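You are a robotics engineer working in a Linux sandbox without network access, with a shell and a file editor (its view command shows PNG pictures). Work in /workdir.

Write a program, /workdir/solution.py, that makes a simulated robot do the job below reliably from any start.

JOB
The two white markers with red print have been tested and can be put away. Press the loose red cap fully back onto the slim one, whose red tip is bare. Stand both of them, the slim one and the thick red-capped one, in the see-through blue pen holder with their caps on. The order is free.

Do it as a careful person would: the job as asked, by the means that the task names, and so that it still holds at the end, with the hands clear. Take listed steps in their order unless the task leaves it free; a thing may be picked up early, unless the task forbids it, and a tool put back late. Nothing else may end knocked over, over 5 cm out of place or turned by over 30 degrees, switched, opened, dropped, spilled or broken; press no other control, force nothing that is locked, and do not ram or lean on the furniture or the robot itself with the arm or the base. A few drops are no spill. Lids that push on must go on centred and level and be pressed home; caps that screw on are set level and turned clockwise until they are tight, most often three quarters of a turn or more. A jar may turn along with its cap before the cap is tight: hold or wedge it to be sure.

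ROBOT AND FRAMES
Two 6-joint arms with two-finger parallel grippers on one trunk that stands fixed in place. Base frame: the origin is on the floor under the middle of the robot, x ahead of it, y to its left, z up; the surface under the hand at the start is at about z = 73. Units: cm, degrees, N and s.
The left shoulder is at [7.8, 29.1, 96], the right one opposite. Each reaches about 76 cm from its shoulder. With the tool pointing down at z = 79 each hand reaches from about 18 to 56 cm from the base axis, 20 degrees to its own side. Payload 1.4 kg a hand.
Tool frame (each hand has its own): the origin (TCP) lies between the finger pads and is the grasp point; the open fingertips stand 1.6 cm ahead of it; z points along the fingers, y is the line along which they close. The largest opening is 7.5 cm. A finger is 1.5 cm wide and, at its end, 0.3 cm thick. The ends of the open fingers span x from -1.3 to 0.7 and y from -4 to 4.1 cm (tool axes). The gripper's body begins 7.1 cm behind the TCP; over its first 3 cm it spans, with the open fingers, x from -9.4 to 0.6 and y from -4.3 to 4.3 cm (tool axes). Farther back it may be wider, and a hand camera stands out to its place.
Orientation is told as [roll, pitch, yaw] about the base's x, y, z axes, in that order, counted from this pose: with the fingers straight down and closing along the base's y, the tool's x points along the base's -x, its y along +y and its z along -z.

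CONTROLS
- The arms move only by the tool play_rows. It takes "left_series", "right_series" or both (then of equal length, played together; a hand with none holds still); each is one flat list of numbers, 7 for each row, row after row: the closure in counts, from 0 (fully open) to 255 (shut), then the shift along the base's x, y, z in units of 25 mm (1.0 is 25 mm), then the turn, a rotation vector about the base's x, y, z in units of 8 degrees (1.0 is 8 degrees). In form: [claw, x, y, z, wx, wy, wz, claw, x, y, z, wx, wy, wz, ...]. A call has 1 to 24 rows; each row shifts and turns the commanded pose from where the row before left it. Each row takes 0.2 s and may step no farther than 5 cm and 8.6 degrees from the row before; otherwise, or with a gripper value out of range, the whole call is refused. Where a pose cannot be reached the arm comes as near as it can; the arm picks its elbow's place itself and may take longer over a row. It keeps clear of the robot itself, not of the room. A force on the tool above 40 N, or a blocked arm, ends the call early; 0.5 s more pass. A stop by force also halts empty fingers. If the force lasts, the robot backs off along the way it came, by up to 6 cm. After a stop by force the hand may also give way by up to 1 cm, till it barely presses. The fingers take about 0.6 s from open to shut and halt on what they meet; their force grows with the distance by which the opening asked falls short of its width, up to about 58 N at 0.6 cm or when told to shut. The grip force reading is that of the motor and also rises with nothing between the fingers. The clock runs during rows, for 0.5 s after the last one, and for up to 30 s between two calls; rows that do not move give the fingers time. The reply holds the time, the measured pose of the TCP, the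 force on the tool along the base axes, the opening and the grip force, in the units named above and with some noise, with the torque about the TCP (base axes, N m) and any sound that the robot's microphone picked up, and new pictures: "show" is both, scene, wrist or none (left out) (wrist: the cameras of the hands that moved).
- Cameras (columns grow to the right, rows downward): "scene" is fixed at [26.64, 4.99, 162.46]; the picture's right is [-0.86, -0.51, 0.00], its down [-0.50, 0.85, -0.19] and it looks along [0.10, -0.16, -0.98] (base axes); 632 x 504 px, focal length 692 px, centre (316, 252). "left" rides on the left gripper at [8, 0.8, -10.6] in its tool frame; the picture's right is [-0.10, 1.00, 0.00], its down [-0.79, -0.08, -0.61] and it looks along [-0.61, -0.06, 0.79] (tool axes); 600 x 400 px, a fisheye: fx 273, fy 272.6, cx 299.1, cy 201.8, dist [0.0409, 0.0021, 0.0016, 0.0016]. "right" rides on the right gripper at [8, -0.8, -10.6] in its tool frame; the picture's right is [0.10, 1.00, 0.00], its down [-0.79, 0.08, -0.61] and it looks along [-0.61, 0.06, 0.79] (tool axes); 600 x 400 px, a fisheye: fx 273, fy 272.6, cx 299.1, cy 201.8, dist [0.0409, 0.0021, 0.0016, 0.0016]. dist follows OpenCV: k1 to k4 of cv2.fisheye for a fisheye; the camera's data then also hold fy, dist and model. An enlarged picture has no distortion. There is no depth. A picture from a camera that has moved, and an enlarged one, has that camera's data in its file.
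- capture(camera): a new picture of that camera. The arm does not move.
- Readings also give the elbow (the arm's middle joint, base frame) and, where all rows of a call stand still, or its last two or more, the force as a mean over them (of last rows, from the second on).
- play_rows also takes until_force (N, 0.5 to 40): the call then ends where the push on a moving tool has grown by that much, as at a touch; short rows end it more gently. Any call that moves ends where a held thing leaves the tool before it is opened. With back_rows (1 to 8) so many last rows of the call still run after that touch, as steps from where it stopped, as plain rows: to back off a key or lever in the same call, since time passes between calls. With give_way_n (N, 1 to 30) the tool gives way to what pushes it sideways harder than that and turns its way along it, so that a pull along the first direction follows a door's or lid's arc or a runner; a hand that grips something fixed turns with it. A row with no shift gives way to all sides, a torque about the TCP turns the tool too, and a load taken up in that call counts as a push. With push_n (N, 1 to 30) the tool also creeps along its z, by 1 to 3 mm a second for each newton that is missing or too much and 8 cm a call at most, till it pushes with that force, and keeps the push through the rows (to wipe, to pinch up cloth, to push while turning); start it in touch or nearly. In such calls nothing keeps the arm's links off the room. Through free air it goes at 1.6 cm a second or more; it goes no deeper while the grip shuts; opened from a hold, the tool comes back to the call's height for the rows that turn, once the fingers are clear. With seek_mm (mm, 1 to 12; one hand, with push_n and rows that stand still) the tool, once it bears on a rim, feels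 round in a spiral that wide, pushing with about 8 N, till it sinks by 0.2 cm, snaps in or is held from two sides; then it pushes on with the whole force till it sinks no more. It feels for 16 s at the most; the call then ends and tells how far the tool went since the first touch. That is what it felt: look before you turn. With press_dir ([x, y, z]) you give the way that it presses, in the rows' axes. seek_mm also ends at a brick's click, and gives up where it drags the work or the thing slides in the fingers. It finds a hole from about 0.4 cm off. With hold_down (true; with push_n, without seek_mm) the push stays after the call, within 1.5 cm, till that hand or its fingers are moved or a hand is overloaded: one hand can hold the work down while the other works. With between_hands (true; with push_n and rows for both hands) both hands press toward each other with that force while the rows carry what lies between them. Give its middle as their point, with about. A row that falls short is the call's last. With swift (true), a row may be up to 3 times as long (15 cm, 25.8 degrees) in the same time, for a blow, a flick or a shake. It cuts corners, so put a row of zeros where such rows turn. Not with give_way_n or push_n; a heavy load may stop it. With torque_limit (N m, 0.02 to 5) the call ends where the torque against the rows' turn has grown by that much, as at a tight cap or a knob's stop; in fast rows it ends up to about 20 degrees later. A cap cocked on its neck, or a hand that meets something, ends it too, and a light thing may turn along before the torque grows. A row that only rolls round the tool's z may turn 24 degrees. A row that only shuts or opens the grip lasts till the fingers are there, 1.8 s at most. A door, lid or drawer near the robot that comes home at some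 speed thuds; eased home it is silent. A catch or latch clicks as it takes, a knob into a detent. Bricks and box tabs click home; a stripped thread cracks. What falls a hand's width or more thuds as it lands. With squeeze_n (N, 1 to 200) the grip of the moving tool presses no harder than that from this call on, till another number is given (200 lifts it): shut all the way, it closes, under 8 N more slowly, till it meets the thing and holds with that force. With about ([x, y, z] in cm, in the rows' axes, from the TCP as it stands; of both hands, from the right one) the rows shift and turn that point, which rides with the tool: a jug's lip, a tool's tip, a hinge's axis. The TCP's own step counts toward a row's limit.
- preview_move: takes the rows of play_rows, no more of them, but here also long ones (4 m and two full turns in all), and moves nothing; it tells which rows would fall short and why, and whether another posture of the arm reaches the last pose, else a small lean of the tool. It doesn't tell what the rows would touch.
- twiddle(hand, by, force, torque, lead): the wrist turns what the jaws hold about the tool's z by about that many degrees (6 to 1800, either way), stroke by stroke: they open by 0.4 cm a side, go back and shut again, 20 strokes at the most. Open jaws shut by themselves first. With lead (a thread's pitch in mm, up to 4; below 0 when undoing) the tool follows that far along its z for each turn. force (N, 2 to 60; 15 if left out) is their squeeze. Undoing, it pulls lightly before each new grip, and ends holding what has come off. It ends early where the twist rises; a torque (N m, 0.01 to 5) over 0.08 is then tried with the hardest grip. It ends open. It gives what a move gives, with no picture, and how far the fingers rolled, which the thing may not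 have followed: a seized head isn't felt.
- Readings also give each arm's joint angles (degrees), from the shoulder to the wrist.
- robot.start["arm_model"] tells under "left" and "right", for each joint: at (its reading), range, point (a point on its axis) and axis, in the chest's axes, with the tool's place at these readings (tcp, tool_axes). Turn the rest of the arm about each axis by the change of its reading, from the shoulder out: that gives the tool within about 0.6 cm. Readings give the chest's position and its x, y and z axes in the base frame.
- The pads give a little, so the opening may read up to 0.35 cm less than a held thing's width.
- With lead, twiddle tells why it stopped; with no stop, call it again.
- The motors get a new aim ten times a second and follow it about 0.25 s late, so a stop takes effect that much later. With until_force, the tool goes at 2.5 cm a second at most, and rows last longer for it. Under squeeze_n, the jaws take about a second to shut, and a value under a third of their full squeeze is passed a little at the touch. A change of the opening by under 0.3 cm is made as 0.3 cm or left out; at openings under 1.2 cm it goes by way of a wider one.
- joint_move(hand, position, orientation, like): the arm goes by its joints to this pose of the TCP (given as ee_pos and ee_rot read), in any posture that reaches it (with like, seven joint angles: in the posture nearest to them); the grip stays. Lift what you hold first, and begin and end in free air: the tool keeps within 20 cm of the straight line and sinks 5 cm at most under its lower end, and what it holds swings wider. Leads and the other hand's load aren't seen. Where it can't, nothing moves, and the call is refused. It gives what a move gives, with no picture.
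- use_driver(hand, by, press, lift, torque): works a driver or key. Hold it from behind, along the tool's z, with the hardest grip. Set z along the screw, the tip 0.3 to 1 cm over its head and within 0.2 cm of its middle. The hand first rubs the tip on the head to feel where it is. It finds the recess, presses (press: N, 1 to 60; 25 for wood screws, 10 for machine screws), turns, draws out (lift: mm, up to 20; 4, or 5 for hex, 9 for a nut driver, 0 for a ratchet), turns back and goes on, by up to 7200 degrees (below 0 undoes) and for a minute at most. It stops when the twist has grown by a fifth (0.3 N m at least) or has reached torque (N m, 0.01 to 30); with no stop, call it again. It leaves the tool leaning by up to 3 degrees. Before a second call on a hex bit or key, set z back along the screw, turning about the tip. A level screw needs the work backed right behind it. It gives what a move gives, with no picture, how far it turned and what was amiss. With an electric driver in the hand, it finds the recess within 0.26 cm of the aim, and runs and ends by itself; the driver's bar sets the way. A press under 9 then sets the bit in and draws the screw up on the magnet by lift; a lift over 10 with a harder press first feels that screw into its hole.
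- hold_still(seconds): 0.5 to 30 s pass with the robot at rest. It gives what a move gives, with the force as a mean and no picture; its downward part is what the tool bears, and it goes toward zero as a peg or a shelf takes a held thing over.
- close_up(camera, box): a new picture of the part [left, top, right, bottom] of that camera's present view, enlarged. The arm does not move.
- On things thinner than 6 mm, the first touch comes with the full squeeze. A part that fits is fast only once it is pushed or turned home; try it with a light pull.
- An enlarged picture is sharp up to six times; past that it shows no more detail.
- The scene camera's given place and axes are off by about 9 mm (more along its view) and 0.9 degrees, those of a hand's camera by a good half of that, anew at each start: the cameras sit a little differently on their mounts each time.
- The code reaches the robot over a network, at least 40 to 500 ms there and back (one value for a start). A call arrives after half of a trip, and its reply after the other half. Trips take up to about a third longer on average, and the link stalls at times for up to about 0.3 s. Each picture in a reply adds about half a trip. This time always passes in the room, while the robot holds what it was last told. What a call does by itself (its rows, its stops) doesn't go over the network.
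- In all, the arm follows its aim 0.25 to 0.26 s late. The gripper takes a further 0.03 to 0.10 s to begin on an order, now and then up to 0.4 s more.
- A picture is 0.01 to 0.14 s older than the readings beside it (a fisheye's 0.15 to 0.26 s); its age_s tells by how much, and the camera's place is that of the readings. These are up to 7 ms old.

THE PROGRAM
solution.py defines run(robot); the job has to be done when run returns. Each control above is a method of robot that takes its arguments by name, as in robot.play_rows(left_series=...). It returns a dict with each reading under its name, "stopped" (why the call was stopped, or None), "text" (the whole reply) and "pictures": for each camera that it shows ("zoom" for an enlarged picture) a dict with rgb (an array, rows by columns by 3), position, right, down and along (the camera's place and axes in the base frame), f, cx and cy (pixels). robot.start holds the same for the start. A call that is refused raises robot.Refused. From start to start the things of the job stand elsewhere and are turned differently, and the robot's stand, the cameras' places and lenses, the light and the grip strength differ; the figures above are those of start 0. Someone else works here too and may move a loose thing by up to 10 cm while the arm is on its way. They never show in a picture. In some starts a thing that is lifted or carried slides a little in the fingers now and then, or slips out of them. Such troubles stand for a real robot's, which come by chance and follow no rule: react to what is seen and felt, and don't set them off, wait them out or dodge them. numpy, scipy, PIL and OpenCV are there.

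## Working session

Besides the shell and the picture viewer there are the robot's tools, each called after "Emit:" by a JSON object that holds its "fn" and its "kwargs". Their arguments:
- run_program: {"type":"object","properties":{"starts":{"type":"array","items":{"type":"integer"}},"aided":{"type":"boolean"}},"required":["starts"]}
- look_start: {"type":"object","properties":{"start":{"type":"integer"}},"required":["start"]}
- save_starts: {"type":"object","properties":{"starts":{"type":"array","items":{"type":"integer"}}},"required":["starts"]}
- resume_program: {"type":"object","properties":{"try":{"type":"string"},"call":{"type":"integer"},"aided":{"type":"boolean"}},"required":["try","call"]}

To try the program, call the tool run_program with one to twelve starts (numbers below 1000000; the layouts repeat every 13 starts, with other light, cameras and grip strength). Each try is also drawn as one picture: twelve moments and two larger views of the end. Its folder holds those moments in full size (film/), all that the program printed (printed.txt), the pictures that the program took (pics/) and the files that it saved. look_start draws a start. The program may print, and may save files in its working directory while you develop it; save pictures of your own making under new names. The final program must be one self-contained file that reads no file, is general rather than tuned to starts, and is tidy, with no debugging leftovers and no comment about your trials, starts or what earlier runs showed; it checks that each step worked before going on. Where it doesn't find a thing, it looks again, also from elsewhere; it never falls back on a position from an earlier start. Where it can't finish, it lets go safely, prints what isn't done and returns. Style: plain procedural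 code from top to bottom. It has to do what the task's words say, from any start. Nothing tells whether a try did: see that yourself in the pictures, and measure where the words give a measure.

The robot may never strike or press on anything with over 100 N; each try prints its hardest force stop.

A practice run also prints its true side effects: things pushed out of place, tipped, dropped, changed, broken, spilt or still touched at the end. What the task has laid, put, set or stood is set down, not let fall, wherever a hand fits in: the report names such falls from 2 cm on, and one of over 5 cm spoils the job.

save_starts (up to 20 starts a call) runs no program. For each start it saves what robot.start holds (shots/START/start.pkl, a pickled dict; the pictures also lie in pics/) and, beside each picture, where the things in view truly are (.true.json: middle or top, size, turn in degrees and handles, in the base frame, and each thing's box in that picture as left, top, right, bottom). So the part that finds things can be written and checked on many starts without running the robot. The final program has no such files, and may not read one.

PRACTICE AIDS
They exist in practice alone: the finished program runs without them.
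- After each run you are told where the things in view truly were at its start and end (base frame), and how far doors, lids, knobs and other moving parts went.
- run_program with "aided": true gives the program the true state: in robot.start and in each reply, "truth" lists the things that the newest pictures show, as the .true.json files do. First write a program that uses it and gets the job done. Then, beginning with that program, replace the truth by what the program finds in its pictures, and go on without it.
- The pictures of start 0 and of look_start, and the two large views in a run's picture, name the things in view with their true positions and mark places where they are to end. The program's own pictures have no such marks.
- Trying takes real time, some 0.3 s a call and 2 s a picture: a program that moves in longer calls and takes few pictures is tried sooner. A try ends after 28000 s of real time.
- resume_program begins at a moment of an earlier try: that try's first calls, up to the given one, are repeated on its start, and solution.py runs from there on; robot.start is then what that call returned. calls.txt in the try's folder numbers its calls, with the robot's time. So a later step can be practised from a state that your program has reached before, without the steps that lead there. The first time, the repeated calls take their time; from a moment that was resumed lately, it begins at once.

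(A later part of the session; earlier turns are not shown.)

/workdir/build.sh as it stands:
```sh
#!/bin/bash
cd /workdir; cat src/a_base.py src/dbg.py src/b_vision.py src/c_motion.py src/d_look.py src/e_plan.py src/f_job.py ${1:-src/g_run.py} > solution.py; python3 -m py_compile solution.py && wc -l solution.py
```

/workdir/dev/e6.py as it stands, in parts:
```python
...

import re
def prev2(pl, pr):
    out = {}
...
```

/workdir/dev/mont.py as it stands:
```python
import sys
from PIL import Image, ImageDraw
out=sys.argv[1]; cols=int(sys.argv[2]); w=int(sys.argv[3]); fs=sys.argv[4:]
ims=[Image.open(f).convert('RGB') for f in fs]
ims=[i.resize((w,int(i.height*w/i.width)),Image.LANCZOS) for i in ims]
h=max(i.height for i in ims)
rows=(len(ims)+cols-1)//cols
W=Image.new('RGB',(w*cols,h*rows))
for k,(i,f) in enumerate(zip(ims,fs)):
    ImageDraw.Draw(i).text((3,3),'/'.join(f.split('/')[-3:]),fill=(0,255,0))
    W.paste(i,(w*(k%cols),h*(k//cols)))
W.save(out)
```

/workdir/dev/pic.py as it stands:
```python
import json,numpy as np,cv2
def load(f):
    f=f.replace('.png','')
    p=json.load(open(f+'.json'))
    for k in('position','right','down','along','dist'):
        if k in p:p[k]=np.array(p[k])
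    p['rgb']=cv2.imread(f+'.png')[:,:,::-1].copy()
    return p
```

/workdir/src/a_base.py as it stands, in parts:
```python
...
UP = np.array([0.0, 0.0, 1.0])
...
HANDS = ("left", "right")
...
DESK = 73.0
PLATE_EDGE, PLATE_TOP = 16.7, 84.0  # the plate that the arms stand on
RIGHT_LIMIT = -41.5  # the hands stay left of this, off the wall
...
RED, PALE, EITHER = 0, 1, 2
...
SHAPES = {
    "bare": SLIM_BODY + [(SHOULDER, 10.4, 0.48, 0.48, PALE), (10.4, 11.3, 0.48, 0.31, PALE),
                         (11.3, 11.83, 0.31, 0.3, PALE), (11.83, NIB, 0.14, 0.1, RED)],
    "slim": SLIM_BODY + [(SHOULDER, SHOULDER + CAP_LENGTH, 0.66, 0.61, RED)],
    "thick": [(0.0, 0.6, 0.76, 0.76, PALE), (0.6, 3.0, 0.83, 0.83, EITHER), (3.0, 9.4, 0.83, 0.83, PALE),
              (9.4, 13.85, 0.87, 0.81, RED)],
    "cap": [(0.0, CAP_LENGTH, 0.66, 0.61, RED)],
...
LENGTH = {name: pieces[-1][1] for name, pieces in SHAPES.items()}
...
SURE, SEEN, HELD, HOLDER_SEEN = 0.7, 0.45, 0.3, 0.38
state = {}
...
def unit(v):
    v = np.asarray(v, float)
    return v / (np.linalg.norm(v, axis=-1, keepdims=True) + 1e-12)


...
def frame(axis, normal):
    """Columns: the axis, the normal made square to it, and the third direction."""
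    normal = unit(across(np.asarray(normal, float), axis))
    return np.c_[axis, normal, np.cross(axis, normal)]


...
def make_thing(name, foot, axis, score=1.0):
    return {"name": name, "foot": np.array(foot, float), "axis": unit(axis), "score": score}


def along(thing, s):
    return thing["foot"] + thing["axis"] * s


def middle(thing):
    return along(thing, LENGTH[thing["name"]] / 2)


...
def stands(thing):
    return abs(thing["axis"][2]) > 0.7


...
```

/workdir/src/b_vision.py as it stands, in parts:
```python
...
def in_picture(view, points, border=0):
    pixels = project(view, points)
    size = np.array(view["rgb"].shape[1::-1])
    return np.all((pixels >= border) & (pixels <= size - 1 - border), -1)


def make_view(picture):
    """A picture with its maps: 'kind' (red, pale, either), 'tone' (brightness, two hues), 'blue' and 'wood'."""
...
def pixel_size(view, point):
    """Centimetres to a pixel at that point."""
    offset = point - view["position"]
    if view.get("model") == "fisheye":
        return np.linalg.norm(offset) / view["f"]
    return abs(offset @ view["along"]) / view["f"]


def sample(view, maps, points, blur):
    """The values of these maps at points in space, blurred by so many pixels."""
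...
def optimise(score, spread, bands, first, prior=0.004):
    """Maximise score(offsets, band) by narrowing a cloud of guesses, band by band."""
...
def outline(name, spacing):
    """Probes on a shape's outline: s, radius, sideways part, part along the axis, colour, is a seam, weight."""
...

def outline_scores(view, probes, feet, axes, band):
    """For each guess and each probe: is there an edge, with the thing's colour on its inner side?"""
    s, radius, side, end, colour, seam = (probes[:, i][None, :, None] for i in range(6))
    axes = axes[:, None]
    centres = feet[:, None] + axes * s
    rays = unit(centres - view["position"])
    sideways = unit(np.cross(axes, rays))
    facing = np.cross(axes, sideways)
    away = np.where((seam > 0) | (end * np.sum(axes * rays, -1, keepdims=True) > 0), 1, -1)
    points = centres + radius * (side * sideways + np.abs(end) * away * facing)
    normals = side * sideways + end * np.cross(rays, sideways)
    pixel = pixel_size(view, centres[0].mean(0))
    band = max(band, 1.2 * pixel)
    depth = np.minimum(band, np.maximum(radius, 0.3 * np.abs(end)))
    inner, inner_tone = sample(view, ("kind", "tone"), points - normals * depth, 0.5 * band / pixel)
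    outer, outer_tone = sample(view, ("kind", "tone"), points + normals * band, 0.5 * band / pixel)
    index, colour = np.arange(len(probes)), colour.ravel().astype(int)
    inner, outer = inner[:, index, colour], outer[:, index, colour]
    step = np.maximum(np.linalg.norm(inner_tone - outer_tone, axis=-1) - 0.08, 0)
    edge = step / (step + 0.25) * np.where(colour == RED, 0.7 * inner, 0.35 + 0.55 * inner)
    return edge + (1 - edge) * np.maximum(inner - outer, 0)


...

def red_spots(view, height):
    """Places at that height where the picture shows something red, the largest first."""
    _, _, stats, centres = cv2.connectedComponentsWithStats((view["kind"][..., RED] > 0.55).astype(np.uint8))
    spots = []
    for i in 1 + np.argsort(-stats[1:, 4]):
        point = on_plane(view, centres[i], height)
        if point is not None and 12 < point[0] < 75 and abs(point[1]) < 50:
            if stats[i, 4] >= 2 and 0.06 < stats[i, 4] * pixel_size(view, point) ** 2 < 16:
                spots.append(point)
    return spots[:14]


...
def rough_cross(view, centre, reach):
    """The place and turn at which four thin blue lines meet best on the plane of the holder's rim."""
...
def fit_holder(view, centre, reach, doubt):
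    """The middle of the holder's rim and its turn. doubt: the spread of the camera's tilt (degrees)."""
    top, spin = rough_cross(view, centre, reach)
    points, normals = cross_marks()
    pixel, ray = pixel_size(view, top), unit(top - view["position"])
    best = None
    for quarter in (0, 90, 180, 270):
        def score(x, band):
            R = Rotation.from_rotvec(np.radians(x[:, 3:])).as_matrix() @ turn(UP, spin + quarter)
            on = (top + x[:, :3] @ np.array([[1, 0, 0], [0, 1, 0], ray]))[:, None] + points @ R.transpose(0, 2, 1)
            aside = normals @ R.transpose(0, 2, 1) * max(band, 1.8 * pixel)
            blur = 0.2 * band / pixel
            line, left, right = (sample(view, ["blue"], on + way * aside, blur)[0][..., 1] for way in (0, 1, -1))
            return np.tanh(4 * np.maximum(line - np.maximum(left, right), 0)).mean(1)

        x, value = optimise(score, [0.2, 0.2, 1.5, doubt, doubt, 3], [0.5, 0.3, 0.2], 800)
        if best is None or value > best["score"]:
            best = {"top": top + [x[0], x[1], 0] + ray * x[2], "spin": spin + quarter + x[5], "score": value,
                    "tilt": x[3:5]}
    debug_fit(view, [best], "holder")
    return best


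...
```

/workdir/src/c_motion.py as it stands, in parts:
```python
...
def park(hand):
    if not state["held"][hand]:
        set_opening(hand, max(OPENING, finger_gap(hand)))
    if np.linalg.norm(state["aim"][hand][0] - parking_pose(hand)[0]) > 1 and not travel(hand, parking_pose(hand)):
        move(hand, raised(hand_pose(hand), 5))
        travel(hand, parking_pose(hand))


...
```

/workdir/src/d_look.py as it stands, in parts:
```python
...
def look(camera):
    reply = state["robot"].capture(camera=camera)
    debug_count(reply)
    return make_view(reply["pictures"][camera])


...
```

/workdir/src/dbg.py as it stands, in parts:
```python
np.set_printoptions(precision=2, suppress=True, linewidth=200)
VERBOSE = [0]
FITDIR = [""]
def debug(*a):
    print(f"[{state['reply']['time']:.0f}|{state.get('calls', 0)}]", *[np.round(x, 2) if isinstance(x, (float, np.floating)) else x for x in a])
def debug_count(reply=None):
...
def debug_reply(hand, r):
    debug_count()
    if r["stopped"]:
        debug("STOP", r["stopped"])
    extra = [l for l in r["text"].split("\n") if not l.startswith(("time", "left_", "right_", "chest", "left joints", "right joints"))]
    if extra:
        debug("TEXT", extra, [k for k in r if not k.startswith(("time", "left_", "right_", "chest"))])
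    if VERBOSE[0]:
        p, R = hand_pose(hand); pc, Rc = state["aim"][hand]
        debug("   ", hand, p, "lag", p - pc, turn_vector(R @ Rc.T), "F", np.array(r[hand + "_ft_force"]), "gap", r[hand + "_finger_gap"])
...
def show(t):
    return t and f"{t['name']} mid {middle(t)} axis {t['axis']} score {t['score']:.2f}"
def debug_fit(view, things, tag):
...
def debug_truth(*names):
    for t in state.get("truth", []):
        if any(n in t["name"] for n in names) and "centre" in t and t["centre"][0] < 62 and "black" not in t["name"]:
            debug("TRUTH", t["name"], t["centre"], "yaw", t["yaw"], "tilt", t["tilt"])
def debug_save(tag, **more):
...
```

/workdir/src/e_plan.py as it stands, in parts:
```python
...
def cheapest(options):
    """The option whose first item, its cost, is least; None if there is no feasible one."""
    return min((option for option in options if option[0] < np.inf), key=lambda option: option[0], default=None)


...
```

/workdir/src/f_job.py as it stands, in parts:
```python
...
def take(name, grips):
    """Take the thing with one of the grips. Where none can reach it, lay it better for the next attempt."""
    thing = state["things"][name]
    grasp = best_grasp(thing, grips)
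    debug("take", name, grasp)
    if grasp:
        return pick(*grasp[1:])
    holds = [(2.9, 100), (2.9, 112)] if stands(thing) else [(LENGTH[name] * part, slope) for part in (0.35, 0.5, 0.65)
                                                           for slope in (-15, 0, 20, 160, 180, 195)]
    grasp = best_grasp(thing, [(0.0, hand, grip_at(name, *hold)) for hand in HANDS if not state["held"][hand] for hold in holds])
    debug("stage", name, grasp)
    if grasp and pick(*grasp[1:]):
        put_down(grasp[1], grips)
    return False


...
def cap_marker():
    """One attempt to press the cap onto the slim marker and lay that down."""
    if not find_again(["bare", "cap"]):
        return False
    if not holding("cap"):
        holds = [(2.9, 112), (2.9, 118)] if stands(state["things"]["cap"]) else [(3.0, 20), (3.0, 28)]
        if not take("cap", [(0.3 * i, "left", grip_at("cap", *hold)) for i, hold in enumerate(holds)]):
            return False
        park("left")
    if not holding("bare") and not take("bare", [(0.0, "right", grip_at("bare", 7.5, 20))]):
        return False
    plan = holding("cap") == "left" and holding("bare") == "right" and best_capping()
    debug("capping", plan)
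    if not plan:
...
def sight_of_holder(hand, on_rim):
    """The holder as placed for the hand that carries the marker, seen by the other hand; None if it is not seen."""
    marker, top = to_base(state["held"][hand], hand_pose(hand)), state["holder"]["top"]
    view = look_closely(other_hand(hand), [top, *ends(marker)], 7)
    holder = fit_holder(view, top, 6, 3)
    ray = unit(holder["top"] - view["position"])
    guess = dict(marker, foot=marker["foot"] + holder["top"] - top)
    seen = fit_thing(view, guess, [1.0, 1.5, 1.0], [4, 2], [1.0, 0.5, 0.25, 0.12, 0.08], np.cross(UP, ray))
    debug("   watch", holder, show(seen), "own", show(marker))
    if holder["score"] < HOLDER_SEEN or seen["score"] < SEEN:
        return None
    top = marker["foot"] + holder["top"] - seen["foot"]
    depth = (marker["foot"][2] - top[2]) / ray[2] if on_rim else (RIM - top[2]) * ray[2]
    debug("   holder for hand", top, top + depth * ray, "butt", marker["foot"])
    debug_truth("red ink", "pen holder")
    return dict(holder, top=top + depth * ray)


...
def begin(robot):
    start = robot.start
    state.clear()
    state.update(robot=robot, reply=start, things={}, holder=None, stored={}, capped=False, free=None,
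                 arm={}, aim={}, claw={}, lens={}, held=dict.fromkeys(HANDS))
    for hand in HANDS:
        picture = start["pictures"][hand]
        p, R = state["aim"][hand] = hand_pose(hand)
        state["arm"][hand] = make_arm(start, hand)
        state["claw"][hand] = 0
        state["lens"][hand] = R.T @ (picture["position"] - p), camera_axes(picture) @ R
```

View /workdir/dev/a.png

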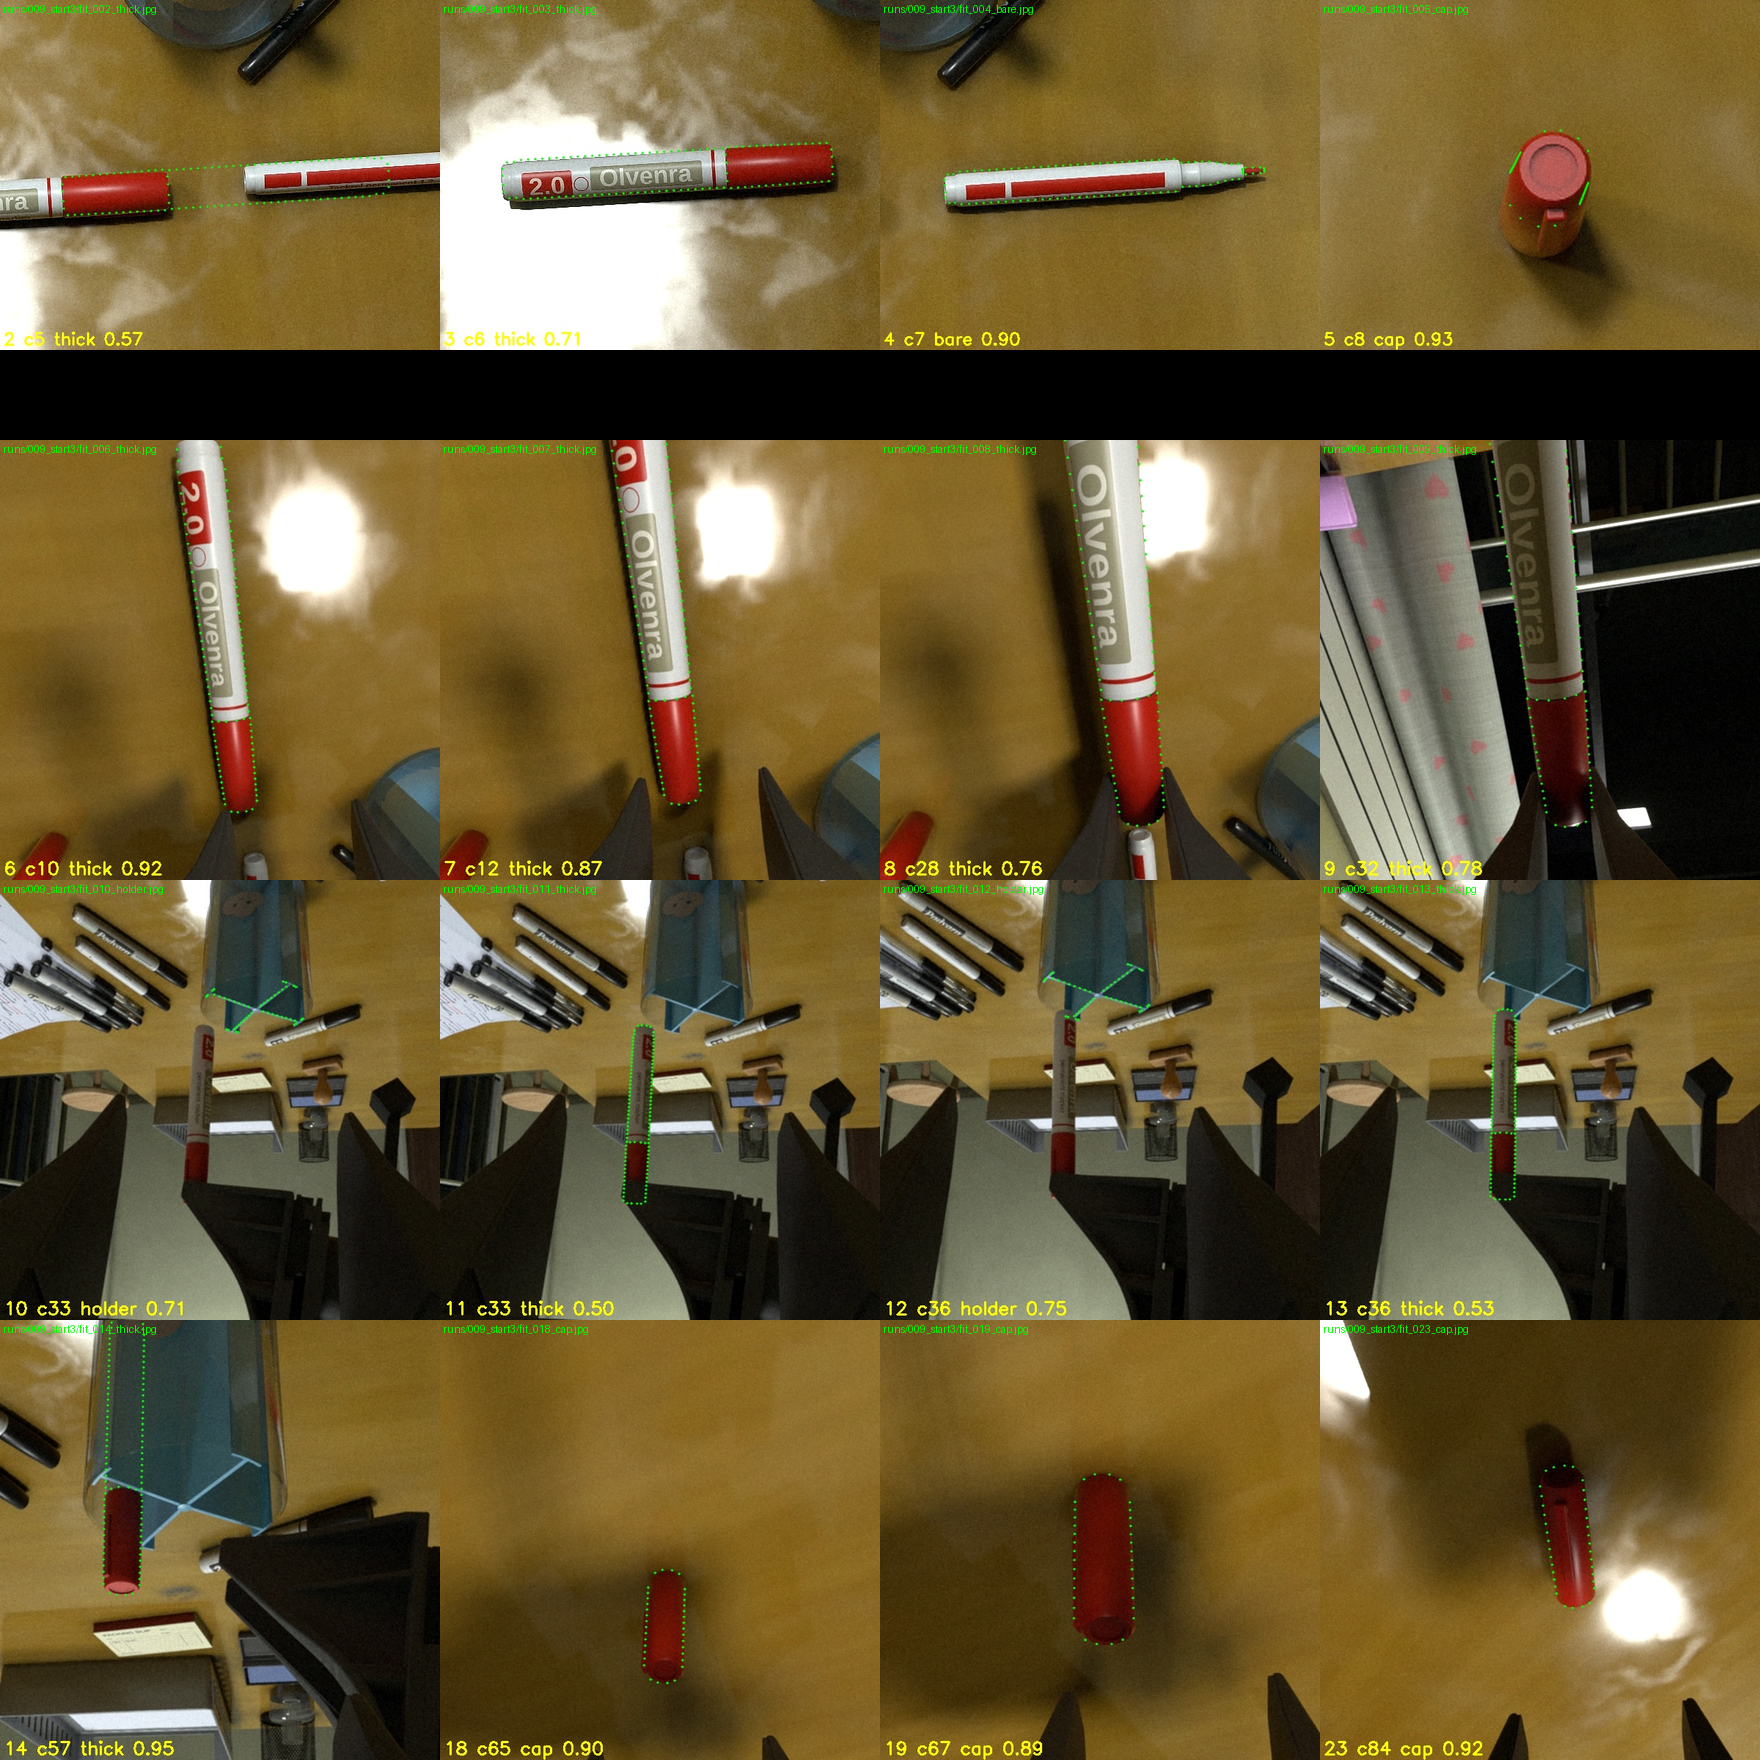

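```bash
cd /workdir && python3 - <<'EOF'
s=open('src/b_vision.py').read()
i=s.index('def outline_scores('); j=s.index('def red_spots(')
new='''def outline_points(view, probes, feet, axes):
    """For each guess and each probe: the point on the outline as this camera sees it, and the way out there."""
    s, radius, side, end, _, seam = (probes[:, i][None, :, None] for i in range(6))
    axes = axes[:, None]
    centres = feet[:, None] + axes * s
    rays = unit(centres - view["position"])
    sideways = unit(np.cross(axes, rays))
    away = np.where((seam > 0) | (end * np.sum(axes * rays, -1, keepdims=True) > 0), 1, -1)
    points = centres + radius * (side * sideways + np.abs(end) * away * np.cross(axes, sideways))
    flat = np.where(end == 0, 1, np.abs(np.sum(axes * rays, -1, keepdims=True)))
    return points, unit(flat * side * sideways + end * np.cross(rays, sideways))


def outline_scores(view, probes, feet, axes, band):
    """For each guess and each probe: is there an edge, with the thing's colour on its inner side?"""
    points, normals = outline_points(view, probes, feet, axes)
    pixel = pixel_size(view, points[0].mean(0))
    band = max(band, 1.2 * pixel)
    depth = np.minimum(band, np.maximum(probes[:, 1], 0.3 * np.abs(probes[:, 3])))[:, None]
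    inner, inner_tone = sample(view, ("kind", "tone"), points - normals * depth, 0.5 * band / pixel)
    outer, outer_tone = sample(view, ("kind", "tone"), points + normals * band, 0.5 * band / pixel)
    index, colour = np.arange(len(probes)), probes[:, 4].astype(int)
    inner, outer = inner[:, index, colour], outer[:, index, colour]
    step = np.maximum(np.linalg.norm(inner_tone - outer_tone, axis=-1) - 0.08, 0)
    edge = step / (step + 0.25) * np.where(colour == RED, 0.7 * inner, 0.35 + 0.55 * inner)
    return edge + (1 - edge) * np.maximum(inner - outer, 0)


def snap_to_edges(view, probes, placed, x, spread):
    """Refine the offsets x by least squares on the picture's nearest edges, with the spread as what was known before."""
    for _ in range(3):
        nudged = x + np.r_[np.zeros((1, len(x))), np.diag(0.01 * spread)]
        points, normals = outline_points(view, probes, *placed(nudged))
        pixel = pixel_size(view, points[0].mean(0))
        reach = max(0.13, 3 * pixel)
        steps = np.linspace(-reach, reach, 25)
        profile = sample(view, ["rgb"], points[0][:, None] + normals[0][:, None] * steps[:, None], 0.012 / pixel + 0.5)[0]
        slope = np.linalg.norm(np.gradient(profile, axis=1), axis=-1) * np.cos(steps / reach)
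        peak = np.maximum(slope - 0.65 * slope.max(1, keepdims=True), 0) + 1e-9
        misses = peak @ steps / peak.sum(1)
        trust = probes[:, 6] / probes[:, 6].sum() * outline_scores(view, probes, *placed(x[None]), 0.12)[0]
        # The last unknown is by how much all edges seem to lie too far out.
        slopes = np.c_[100 * np.sum((points[1:] - points[0]) * normals[0], -1).T, np.full(len(probes), 0.012)]
        before, step, noise = np.r_[x / (spread + 1e-9), 0], np.zeros(len(x) + 1), 0.015 + 0.4 * pixel
        for _ in range(5):
            weights = 12 * trust / (noise ** 2 + 0.5 * (misses - slopes @ step) ** 2)
            step = np.linalg.solve(slopes.T * weights @ slopes + np.eye(len(step)), slopes.T * weights @ misses - before)
        x = x + step[:-1] * spread
    debug_edges(probes, misses - slopes[:, :-1] @ step[:-1], trust)
    return x


def fit_thing(view, guess, shift, swing, bands, normal=None, span=None):
    """Fit a shape to a picture, or only its part within span.

    shift: the spread of its place (cm) along its axis, along normal and square to both;
    swing: the spread of its axis (degrees) in the last two directions. normal is level if left out."""
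    name, axis = guess["name"], guess["axis"]
    span = span or (0, LENGTH[name])
    probes = outline(name, (span[1] - span[0]) / 26)
    keep = (probes[:, 0] >= span[0]) & (probes[:, 0] <= span[1])
    shown = keep & in_picture(view, guess["foot"] + probes[:, :1] * axis, 3)
    if probes[shown, 6].sum() < 0.4 * probes[keep, 6].sum():
        return dict(guess, score=0.0)
    probes = probes[shown]
    weights = probes[:, 6] / probes[:, 6].sum()
    pivot = weights @ probes[:, 0]
    if normal is None:
        normal = [0, 1, 0] if stands(guess) else np.cross(UP, axis)
    directions, spread = frame(axis, normal).T, np.array([*shift, *swing], float)

    def placed(x):
        axes = unit(axis + np.radians(x[:, 3:]) @ directions[1:])
        return along(guess, pivot) + x[:, :3] @ directions - pivot * axes, axes

    x, score = optimise(lambda x, band: outline_scores(view, probes, *placed(x), band) @ weights,
                        spread, bands, 1500 if max(shift) < 1 else 4000)
    feet, axes = placed(snap_to_edges(view, probes, placed, x, spread)[None])
    debug_fit(view, [make_thing(name, feet[0], axes[0], score)], name)
    return make_thing(name, feet[0], axes[0], score)


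'''
open('src/b_vision.py','w').write(s[:i]+new+s[j:])
open('src/dbg.py','a').write('''
EDGES = [None]
def debug_edges(*a):
    EDGES[0] = a
''')
EOF
cat > dev/t4.py <<'EOF'
import sys,pickle,json,glob,time,os; sys.path.insert(0,'dev')
exec(''.join(open(f'src/{n}.py').read() for n in('a_base','dbg','b_vision')))
from pic import load
os.system('rm -rf /tmp/f; mkdir /tmp/f'); FITDIR[0]='/tmp/f/'
D='runs/009_start3/pics/'
def T(name,mid,axis): axis=unit(axis); return make_thing(name,np.array(mid)-axis*LENGTH[name]/2,axis)
def resid():
    p,m,t=EDGES[0]; out=[]
    side=p[:,3]==0
    for s0,s1,*_ in SHAPES[last]:
        for a,b in ([(s0,s1)] if s1-s0<3 else [(s0,(s0+s1)/2),((s0+s1)/2,s1)]):
            k=side&(p[:,0]>a)&(p[:,0]<b)
            if k.sum()>1: out.append(f"{a:.1f}-{b:.1f}:{np.median(m[k&(p[:,2]>0)]):+.3f}/{np.median(m[k&(p[:,2]<0)]):+.3f}")
    for s in np.unique(p[~side,0]): out.append(f"end{s}:{np.median(m[~side&(p[:,0]==s)]):+.3f}")
    return ' '.join(out)
for f,g,sh,sw in [('006_zoom',T('thick',[40.4,4.9,75.4],[0,-1,0]),[.6,.5,.8],[6,2]),('007_zoom',T('bare',[40.4,-12,75.2],[0,-1,0]),[.6,.5,.8],[6,2]),
  ('008_zoom',T('cap',[30.9,-3.3,76.7],UP),[.6,.5,.8],[2,2]),('082_zoom',T('cap',[27.6,-2.7,75.2],[-.66,-.75,0]),[.6,.5,.8],[6,2]),
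  ('010_zoom',T('thick',[40.9,4.6,73.85],[0,-1,0]),[1.3,1.3,.6],[4,2]),('012_zoom',T('thick',[40.3,3.3,73.85],[0,-1,0]),[.4,.4,.6],[3,2]),
  ('065_zoom',T('cap',[31,-3.4,75.15],UP),[.6,1.3,1.3],[3,3]),('067_zoom',T('cap',[30.6,-4.2,75.15],UP),[.6,1.3,1.3],[3,3]),
  ('084_zoom',T('cap',[27,-2.8,73.66],[-.66,-.75,0]),[1.3,1.3,.6],[4,2]),('086_zoom',T('cap',[25.8,-3.4,73.66],[-.66,-.75,0]),[1.3,1.3,.6],[4,2]),
  ('084_zoom',T('cap',[27,-2.8,73.66],[.66,.75,0]),[1.3,1.3,.6],[4,2]),('086_zoom',T('cap',[25.8,-3.4,73.66],[.66,.75,0]),[1.3,1.3,.6],[4,2]),
  ('033_zoom',T('thick',[54.5,-4.5,92.9],UP),[1,1.5,1.5],[4,4]),('036_zoom',T('thick',[52.7,-3.7,92.4],UP),[1,1.5,1.5],[4,4]),]:
    v=make_view(load(D+f)); t=time.time(); last=g['name']
    r=fit_thing(v,g,sh,sw,[.9,.5,.25,.12]); print(f,show(r),'px %.3f'%pixel_size(v,middle(r)),round(time.time()-t,1)); print('     ',resid())
EOF
python3 dev/t4.py; python3 dev/mont.py dev/a.png 3 580 /tmp/f/fit_00[3478]*.jpg /tmp/f/fit_01[04]*.jpg
```

```text
006_zoom thick mid [40.56  4.68 75.02] axis [-0.02 -1.    0.  ] score 0.76 px 0.029 0.2
      0.0-0.6:+0.013/+0.021 0.6-3.0:+0.013/+0.012 3.0-6.2:+0.020/+0.019 6.2-9.4:+0.017/+0.015 9.4-11.6:+0.021/+0.024 11.6-13.8:+0.011/+0.015 end0.0:+0.003 end9.4:+0.007 end13.85:+0.004
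007_zoom bare mid [ 40.5  -11.92  75.  ] axis [-0.01 -1.   -0.01] score 0.94 px 0.028 0.2
      0.0-0.5:+0.018/-0.052 0.5-4.6:+0.006/+0.009 4.6-8.7:+0.004/+0.011 8.7-9.3:+0.003/+0.014 9.3-10.4:-0.007/+0.005 10.4-11.3:+0.021/-0.003 11.3-11.8:-0.000/-0.069 11.8-12.7:-0.004/-0.009 end0.0:-0.006 end11.83:-0.012 end12.7:-0.030
008_zoom cap mid [30.58 -3.24 76.63] axis [-0.07  0.01  1.  ] score 0.93 px 0.012 0.2
      0.0-2.1:+0.027/+0.009 2.1-4.3:-0.029/+0.006 end0.0:-0.099 end4.3:-0.008Traceback (most recent call last):
  File "/workdir/dev/t4.py", line 23, in <module>
    v=make_view(load(D+f)); t=time.time(); last=g['name']
                ~~~~^^^^^
  File "/workdir/dev/pic.py", line 4, in load
    p=json.load(open(f+'.json'))
                ~~~~^^^^^^^^^^^
FileNotFoundError: [Errno 2] No such file or directory: 'runs/009_start3/pics/082_zoom.json'
Traceback (most recent call last):
  File "/workdir/dev/mont.py", line 4, in <module>
    ims=[Image.open(f).convert('RGB') for f in fs]
         ~~~~~~~~~~^^^
FileNotFoundError: [Errno 2] No such file or directory: '/tmp/f/fit_01[04]*.jpg'
```

View /workdir/dev/a.png

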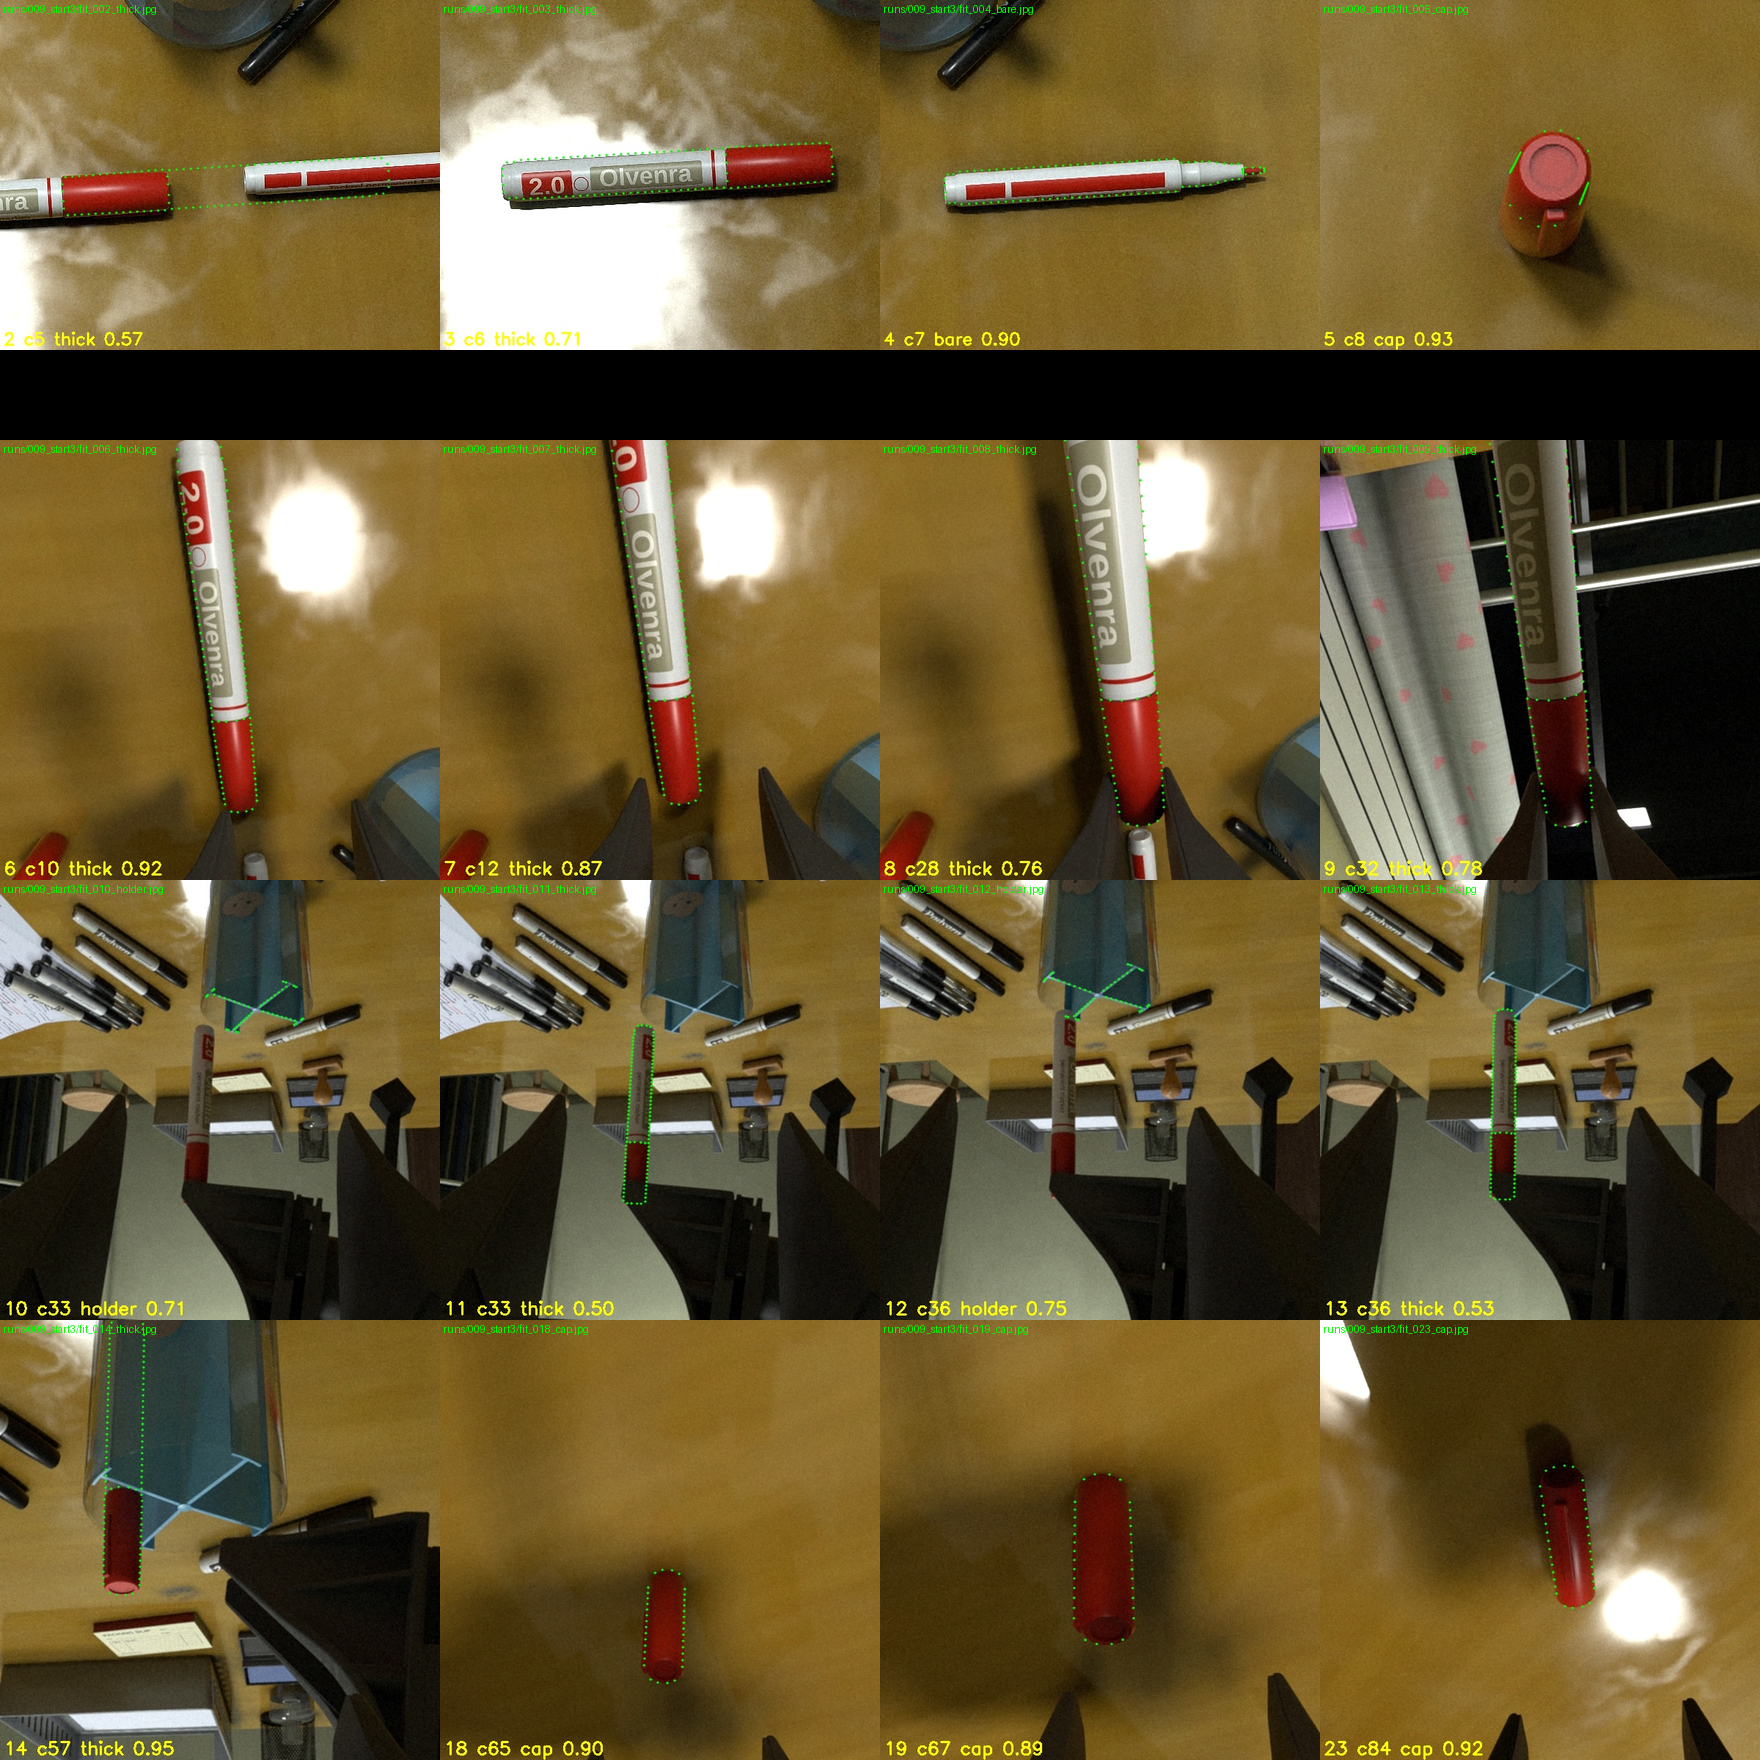

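```bash
cd /workdir && ls runs/009_start3/pics/*.png | xargs -n1 basename | tr '\n' ' '; grep -n "close_up\|capture" runs/009_start3/calls.txt | tr '\n' ';'
```

```text
000_left.png 000_right.png 000_scene.png 003_scene.png 004_zoom.png 005_zoom.png 006_zoom.png 007_zoom.png 008_zoom.png 011_zoom.png 013_zoom.png 032_zoom.png 038_zoom.png 039_zoom.png 043_zoom.png 068_zoom.png 072_scene.png 073_zoom.png 074_zoom.png 075_zoom.png 078_zoom.png 080_zoom.png 095_scene.png 096_zoom.png 097_zoom.png 098_zoom.png 101_zoom.png 103_zoom.png 107_scene.png 108_zoom.png 109_zoom.png 110_zoom.png 112_zoom.png 115_zoom.png 119_scene.png 3:3 4.3 s capture;4:4 4.9 s close_up;5:5 6.1 s close_up;6:6 6.8 s close_up;7:7 7.9 s close_up;8:8 8.6 s close_up;10:10 13.1 s close_up;12:12 15.4 s close_up;28:28 33.3 s close_up;32:32 43.8 s close_up;33:33 44.4 s close_up;36:36 47.9 s close_up;57:57 72.9 s close_up;60:60 80.6 s capture;61:61 81.2 s close_up;62:62 82.2 s close_up;63:63 83.0 s close_up;65:65 87.6 s close_up;67:67 90.0 s close_up;79:79 109.7 s capture;80:80 110.1 s close_up;81:81 111.1 s close_up;82:82 111.8 s close_up;84:84 116.3 s close_up;86:86 118.5 s close_up;89:89 124.1 s capture;90:90 124.6 s close_up;91:91 125.6 s close_up;92:92 126.3 s close_up;94:94 130.8 s close_up;96:96 133.0 s close_up;99:99 138.7 s capture;
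```

```bash
cd /workdir && sed -i "s/'082_zoom'/'098_zoom'/; s/'010_zoom'/'011_zoom'/; s/'012_zoom'/'013_zoom'/; s/'065_zoom'/'078_zoom'/; s/'067_zoom'/'080_zoom'/; s/'084_zoom'/'101_zoom'/g; s/'086_zoom'/'103_zoom'/g; s/'033_zoom'/'039_zoom'/; s/'036_zoom'/'043_zoom'/" dev/t4.py; python3 dev/t4.py | tail -22; python3 dev/mont.py dev/a.png 4 400 /tmp/f/fit_00[378]*.jpg /tmp/f/fit_010*.jpg
```

```text
098_zoom cap mid [27.44 -2.74 74.51] axis [-0.66 -0.75 -0.03] score 0.97 px 0.015 0.3
      0.0-2.1:+0.046/+0.047 2.1-4.3:+0.036/+0.034 end0.0:+0.018 end4.3:+0.013
011_zoom thick mid [40.37  3.24 74.34] axis [-0.04 -1.    0.01] score 0.92 px 0.031 0.2
      0.6-3.0:+0.004/-0.067 3.0-6.2:+0.005/+0.008 6.2-9.4:+0.014/+0.006 9.4-11.6:+0.006/+0.028 11.6-13.8:+0.025/+0.020 end9.4:+0.010 end13.85:+0.014
013_zoom thick mid [40.14  3.2  74.35] axis [-0.04 -1.    0.01] score 0.92 px 0.027 0.2
      0.6-3.0:+0.010/-0.028 3.0-6.2:+0.008/+0.009 6.2-9.4:+0.019/+0.008 9.4-11.6:+0.012/+0.030 11.6-13.8:+0.021/+0.029 end9.4:+0.012 end13.85:+0.014
078_zoom cap mid [30.25 -5.47 75.62] axis [-0.04  0.02  1.  ] score 0.91 px 0.026 0.3
      0.0-2.1:+0.024/+0.037 2.1-4.3:+0.009/-0.007 end0.0:+0.010 end4.3:+0.014
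080_zoom cap mid [30.08 -5.35 75.81] axis [-0.04  0.    1.  ] score 0.92 px 0.018 0.4
      0.0-2.1:+0.047/+0.063 2.1-4.3:+0.024/+0.023 end0.0:+0.022 end4.3:+0.019
101_zoom cap mid [26.12 -3.12 74.  ] axis [-0.67 -0.74 -0.01] score 0.92 px 0.024 0.3
      0.0-2.1:+0.038/+0.036 2.1-4.3:+0.050/+0.043 end0.0:+0.030 end4.3:+0.039
103_zoom cap mid [25.98 -2.82 73.83] axis [-0.67 -0.74 -0.  ] score 0.93 px 0.017 0.3
      0.0-2.1:+0.031/+0.036 2.1-4.3:+0.078/+0.036 end0.0:+0.024 end4.3:+0.022
101_zoom cap mid [26.18 -3.04 73.96] axis [0.67 0.74 0.01] score 0.92 px 0.024 0.3
      0.0-2.1:+0.028/+0.033 2.1-4.3:+0.060/+0.058 end0.0:+0.025 end4.3:+0.022
103_zoom cap mid [26.   -2.83 73.89] axis [0.67 0.74 0.  ] score 0.93 px 0.017 0.3
      0.0-2.1:+0.030/+0.043 2.1-4.3:+0.068/+0.049 end0.0:+0.018 end4.3:+0.022
039_zoom thick mid [55.39 -1.4  90.9 ] axis [ 0.01 -0.1   1.  ] score 0.56 px 0.063 0.2
      0.0-0.6:+0.129/-0.013 0.6-3.0:+0.143/+0.021 3.0-6.2:+0.141/+0.014 6.2-9.4:+0.092/+0.037 9.4-11.6:+0.135/-0.014 11.6-13.8:+0.175/+0.019 end0.0:-0.029 end9.4:+0.005 end13.85:-0.018
043_zoom thick mid [53.54 -0.11 90.14] axis [-0.02 -0.12  0.99] score 0.57 px 0.060 0.2
      0.0-0.6:+0.084/+0.026 0.6-3.0:+0.141/+0.008 3.0-6.2:+0.132/+0.012 6.2-9.4:+0.055/+0.054 9.4-11.6:+0.116/-0.032 11.6-13.8:+0.168/+0.005 end0.0:-0.028 end9.4:+0.035 end13.85:-0.023
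```

View /workdir/dev/a.png

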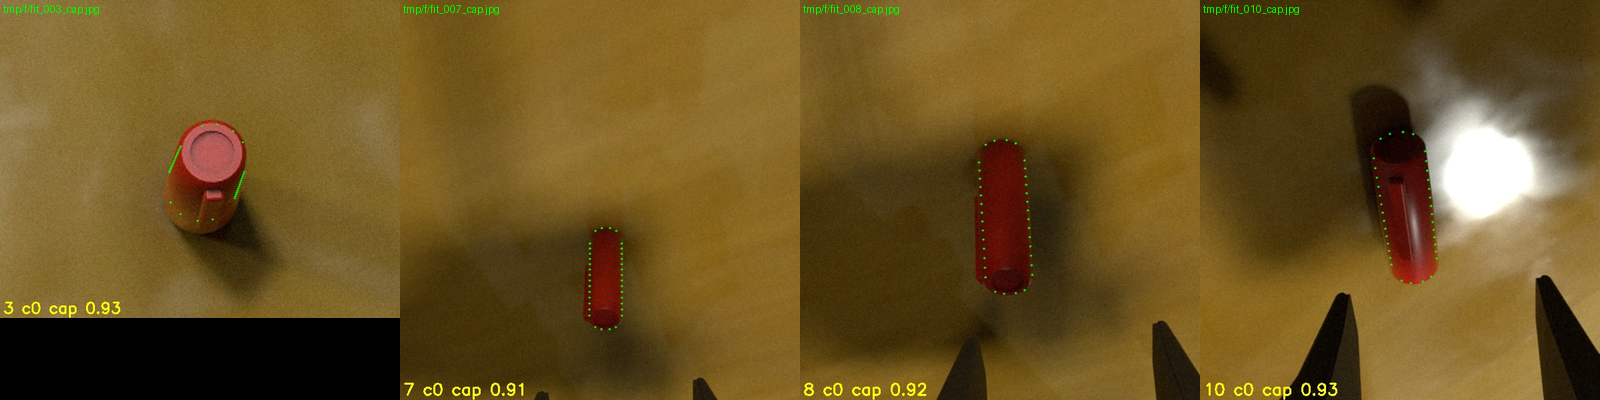

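```bash
cd /workdir && python3 - <<'EOF'
def sub(f,*pairs):
    s=open(f).read()
    for a,b in zip(pairs[::2],pairs[1::2]):
        assert s.count(a)>=1,(f,a)
        s=s.replace(a,b)
    open(f,'w').write(s)
open('dev/sub.py','w').write('''def sub(f,*pairs):
    s=open(f).read()
    for a,b in zip(pairs[::2],pairs[1::2]):
        assert s.count(a)>=1,(f,a)
        s=s.replace(a,b)
    open(f,'w').write(s)
''')
sub('src/a_base.py','CAP_LENGTH, 0.66, 0.61, RED','CAP_LENGTH, 0.69, 0.635, RED','(0.0, 0.6, 0.76, 0.76, PALE), (0.6, 3.0, 0.83, 0.83, EITHER), (3.0, 9.4, 0.83, 0.83, PALE)','(0.0, 0.6, 0.77, 0.77, PALE), (0.6, 3.0, 0.84, 0.84, EITHER), (3.0, 9.4, 0.84, 0.84, PALE)','13.85, 0.87, 0.81','13.85, 0.89, 0.825',
 'PLATE_TOP = 16.7, 84.0  # the plate that the arms stand on','PLATE_TOP = 18.5, 85.0  # the plate that the arms stand on, with room to spare')
sub('src/b_vision.py','''    name, axis = guess["name"], guess["axis"]
    span = span or''','''    debug_args(view, guess, shift, swing, bands, normal, span)
    name, axis = guess["name"], guess["axis"]
    span = span or''','''    top, spin = rough_cross(view, centre, reach)
''','''    debug_args(view, centre, reach, doubt)
    top, spin = rough_cross(view, centre, reach)
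''')
sub('src/e_plan.py','''    return min((option for option in options if option[0] < np.inf), key=lambda option: option[0], default=None)''',
'''    return min((option for option in options if option[0] < np.inf), default=None,
               key=lambda option: option[0] + 0.5 * state["failures"] * state["dice"].random())''',
'''"""The option whose first item, its cost, is least; None if there is no feasible one."""''','''"""The option whose first item, its cost, is least; None if none is feasible. After failures the choice varies."""''')
sub('src/f_job.py','(2.9, 112), (2.9, 118)','(2.6, 112), (2.6, 118)','(2.9, 100), (2.9, 112)','(2.6, 100), (2.6, 112)',
'free=None,\n','free=None,\n                 failures=0, dice=np.random.default_rng(0),\n',
'''[1.0, 0.5, 0.25, 0.12, 0.08], np.cross(UP, ray))''','''[1.0, 0.5, 0.25, 0.12, 0.08], np.cross(UP, ray), (0, 11.0))''',
'seen["score"] < SEEN','seen["score"] < HELD')
open('src/dbg.py','a').write('''
def debug_args(view, *a):
    import pickle
    if not FITDIR[0]:
        pickle.dump((np.array(view["position"]), float(view["cx"]), float(view["f"]), int(view["rgb"][::7, ::7].astype(int).sum()), a), open(f"arg_{FITDIR[1] + 1:03d}.pkl", "wb"))
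''')
sub('src/dbg.py','''*[np.round(x, 2) if isinstance(x, (float, np.floating)) else x for x in a])''','''*[np.round(x, 2) if isinstance(x, (float, np.floating)) else re.sub(r"(\\d\\.\\d\\d)\\d+", r"\\1", re.sub(r"np.float64|array|'|\\n *", "", str(x))) for x in a])''','VERBOSE = [0]','import re\nVERBOSE = [0]',
'''debug("TEXT", extra, [k for k in r if not k.startswith(("time", "left_", "right_", "chest"))])''','''debug("TEXT", extra)''',
'''    for t in state.get("truth", []):
        if any(n in t["name"] for n in names) and "centre" in t and t["centre"][0] < 62 and "black" not in t["name"]:
            debug("TRUTH", t["name"], t["centre"], "yaw", t["yaw"], "tilt", t["tilt"])''','''    short = {"red ink permanent marker": "thick", "red ink slim permanent marker": "slim", "slim permanent marker cap": "cap", "pen holder": "holder"}
    out = [f"{short[t['name']]} {t['centre']} y{t['yaw']:.0f} t{t['tilt']}" for t in state.get("truth", []) if t["name"] in short and any(n in t["name"] for n in names) and "centre" in t and (t["centre"][0] < 58.5 or "cap" not in t["name"])]
    if out:
        debug("TRUTH", "; ".join(out))''')
EOF
cat > src/g_run.py <<'EOF'


def attempt(step, *arguments):
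    """Try a step till it works, six times at most."""
    for state["failures"] in range(3):
        if step(*arguments):
            return True
    return False


def run(robot):
    begin(robot)
    attempt(store_marker, "thick")
    if attempt(cap_marker):
        attempt(store_marker, "slim")
    for hand in HANDS:
        park(hand)
    look("scene")
    debug_truth("red ink", "slim permanent marker cap", "pen holder")
EOF
./build.sh
```

```text
1469 solution.py
```

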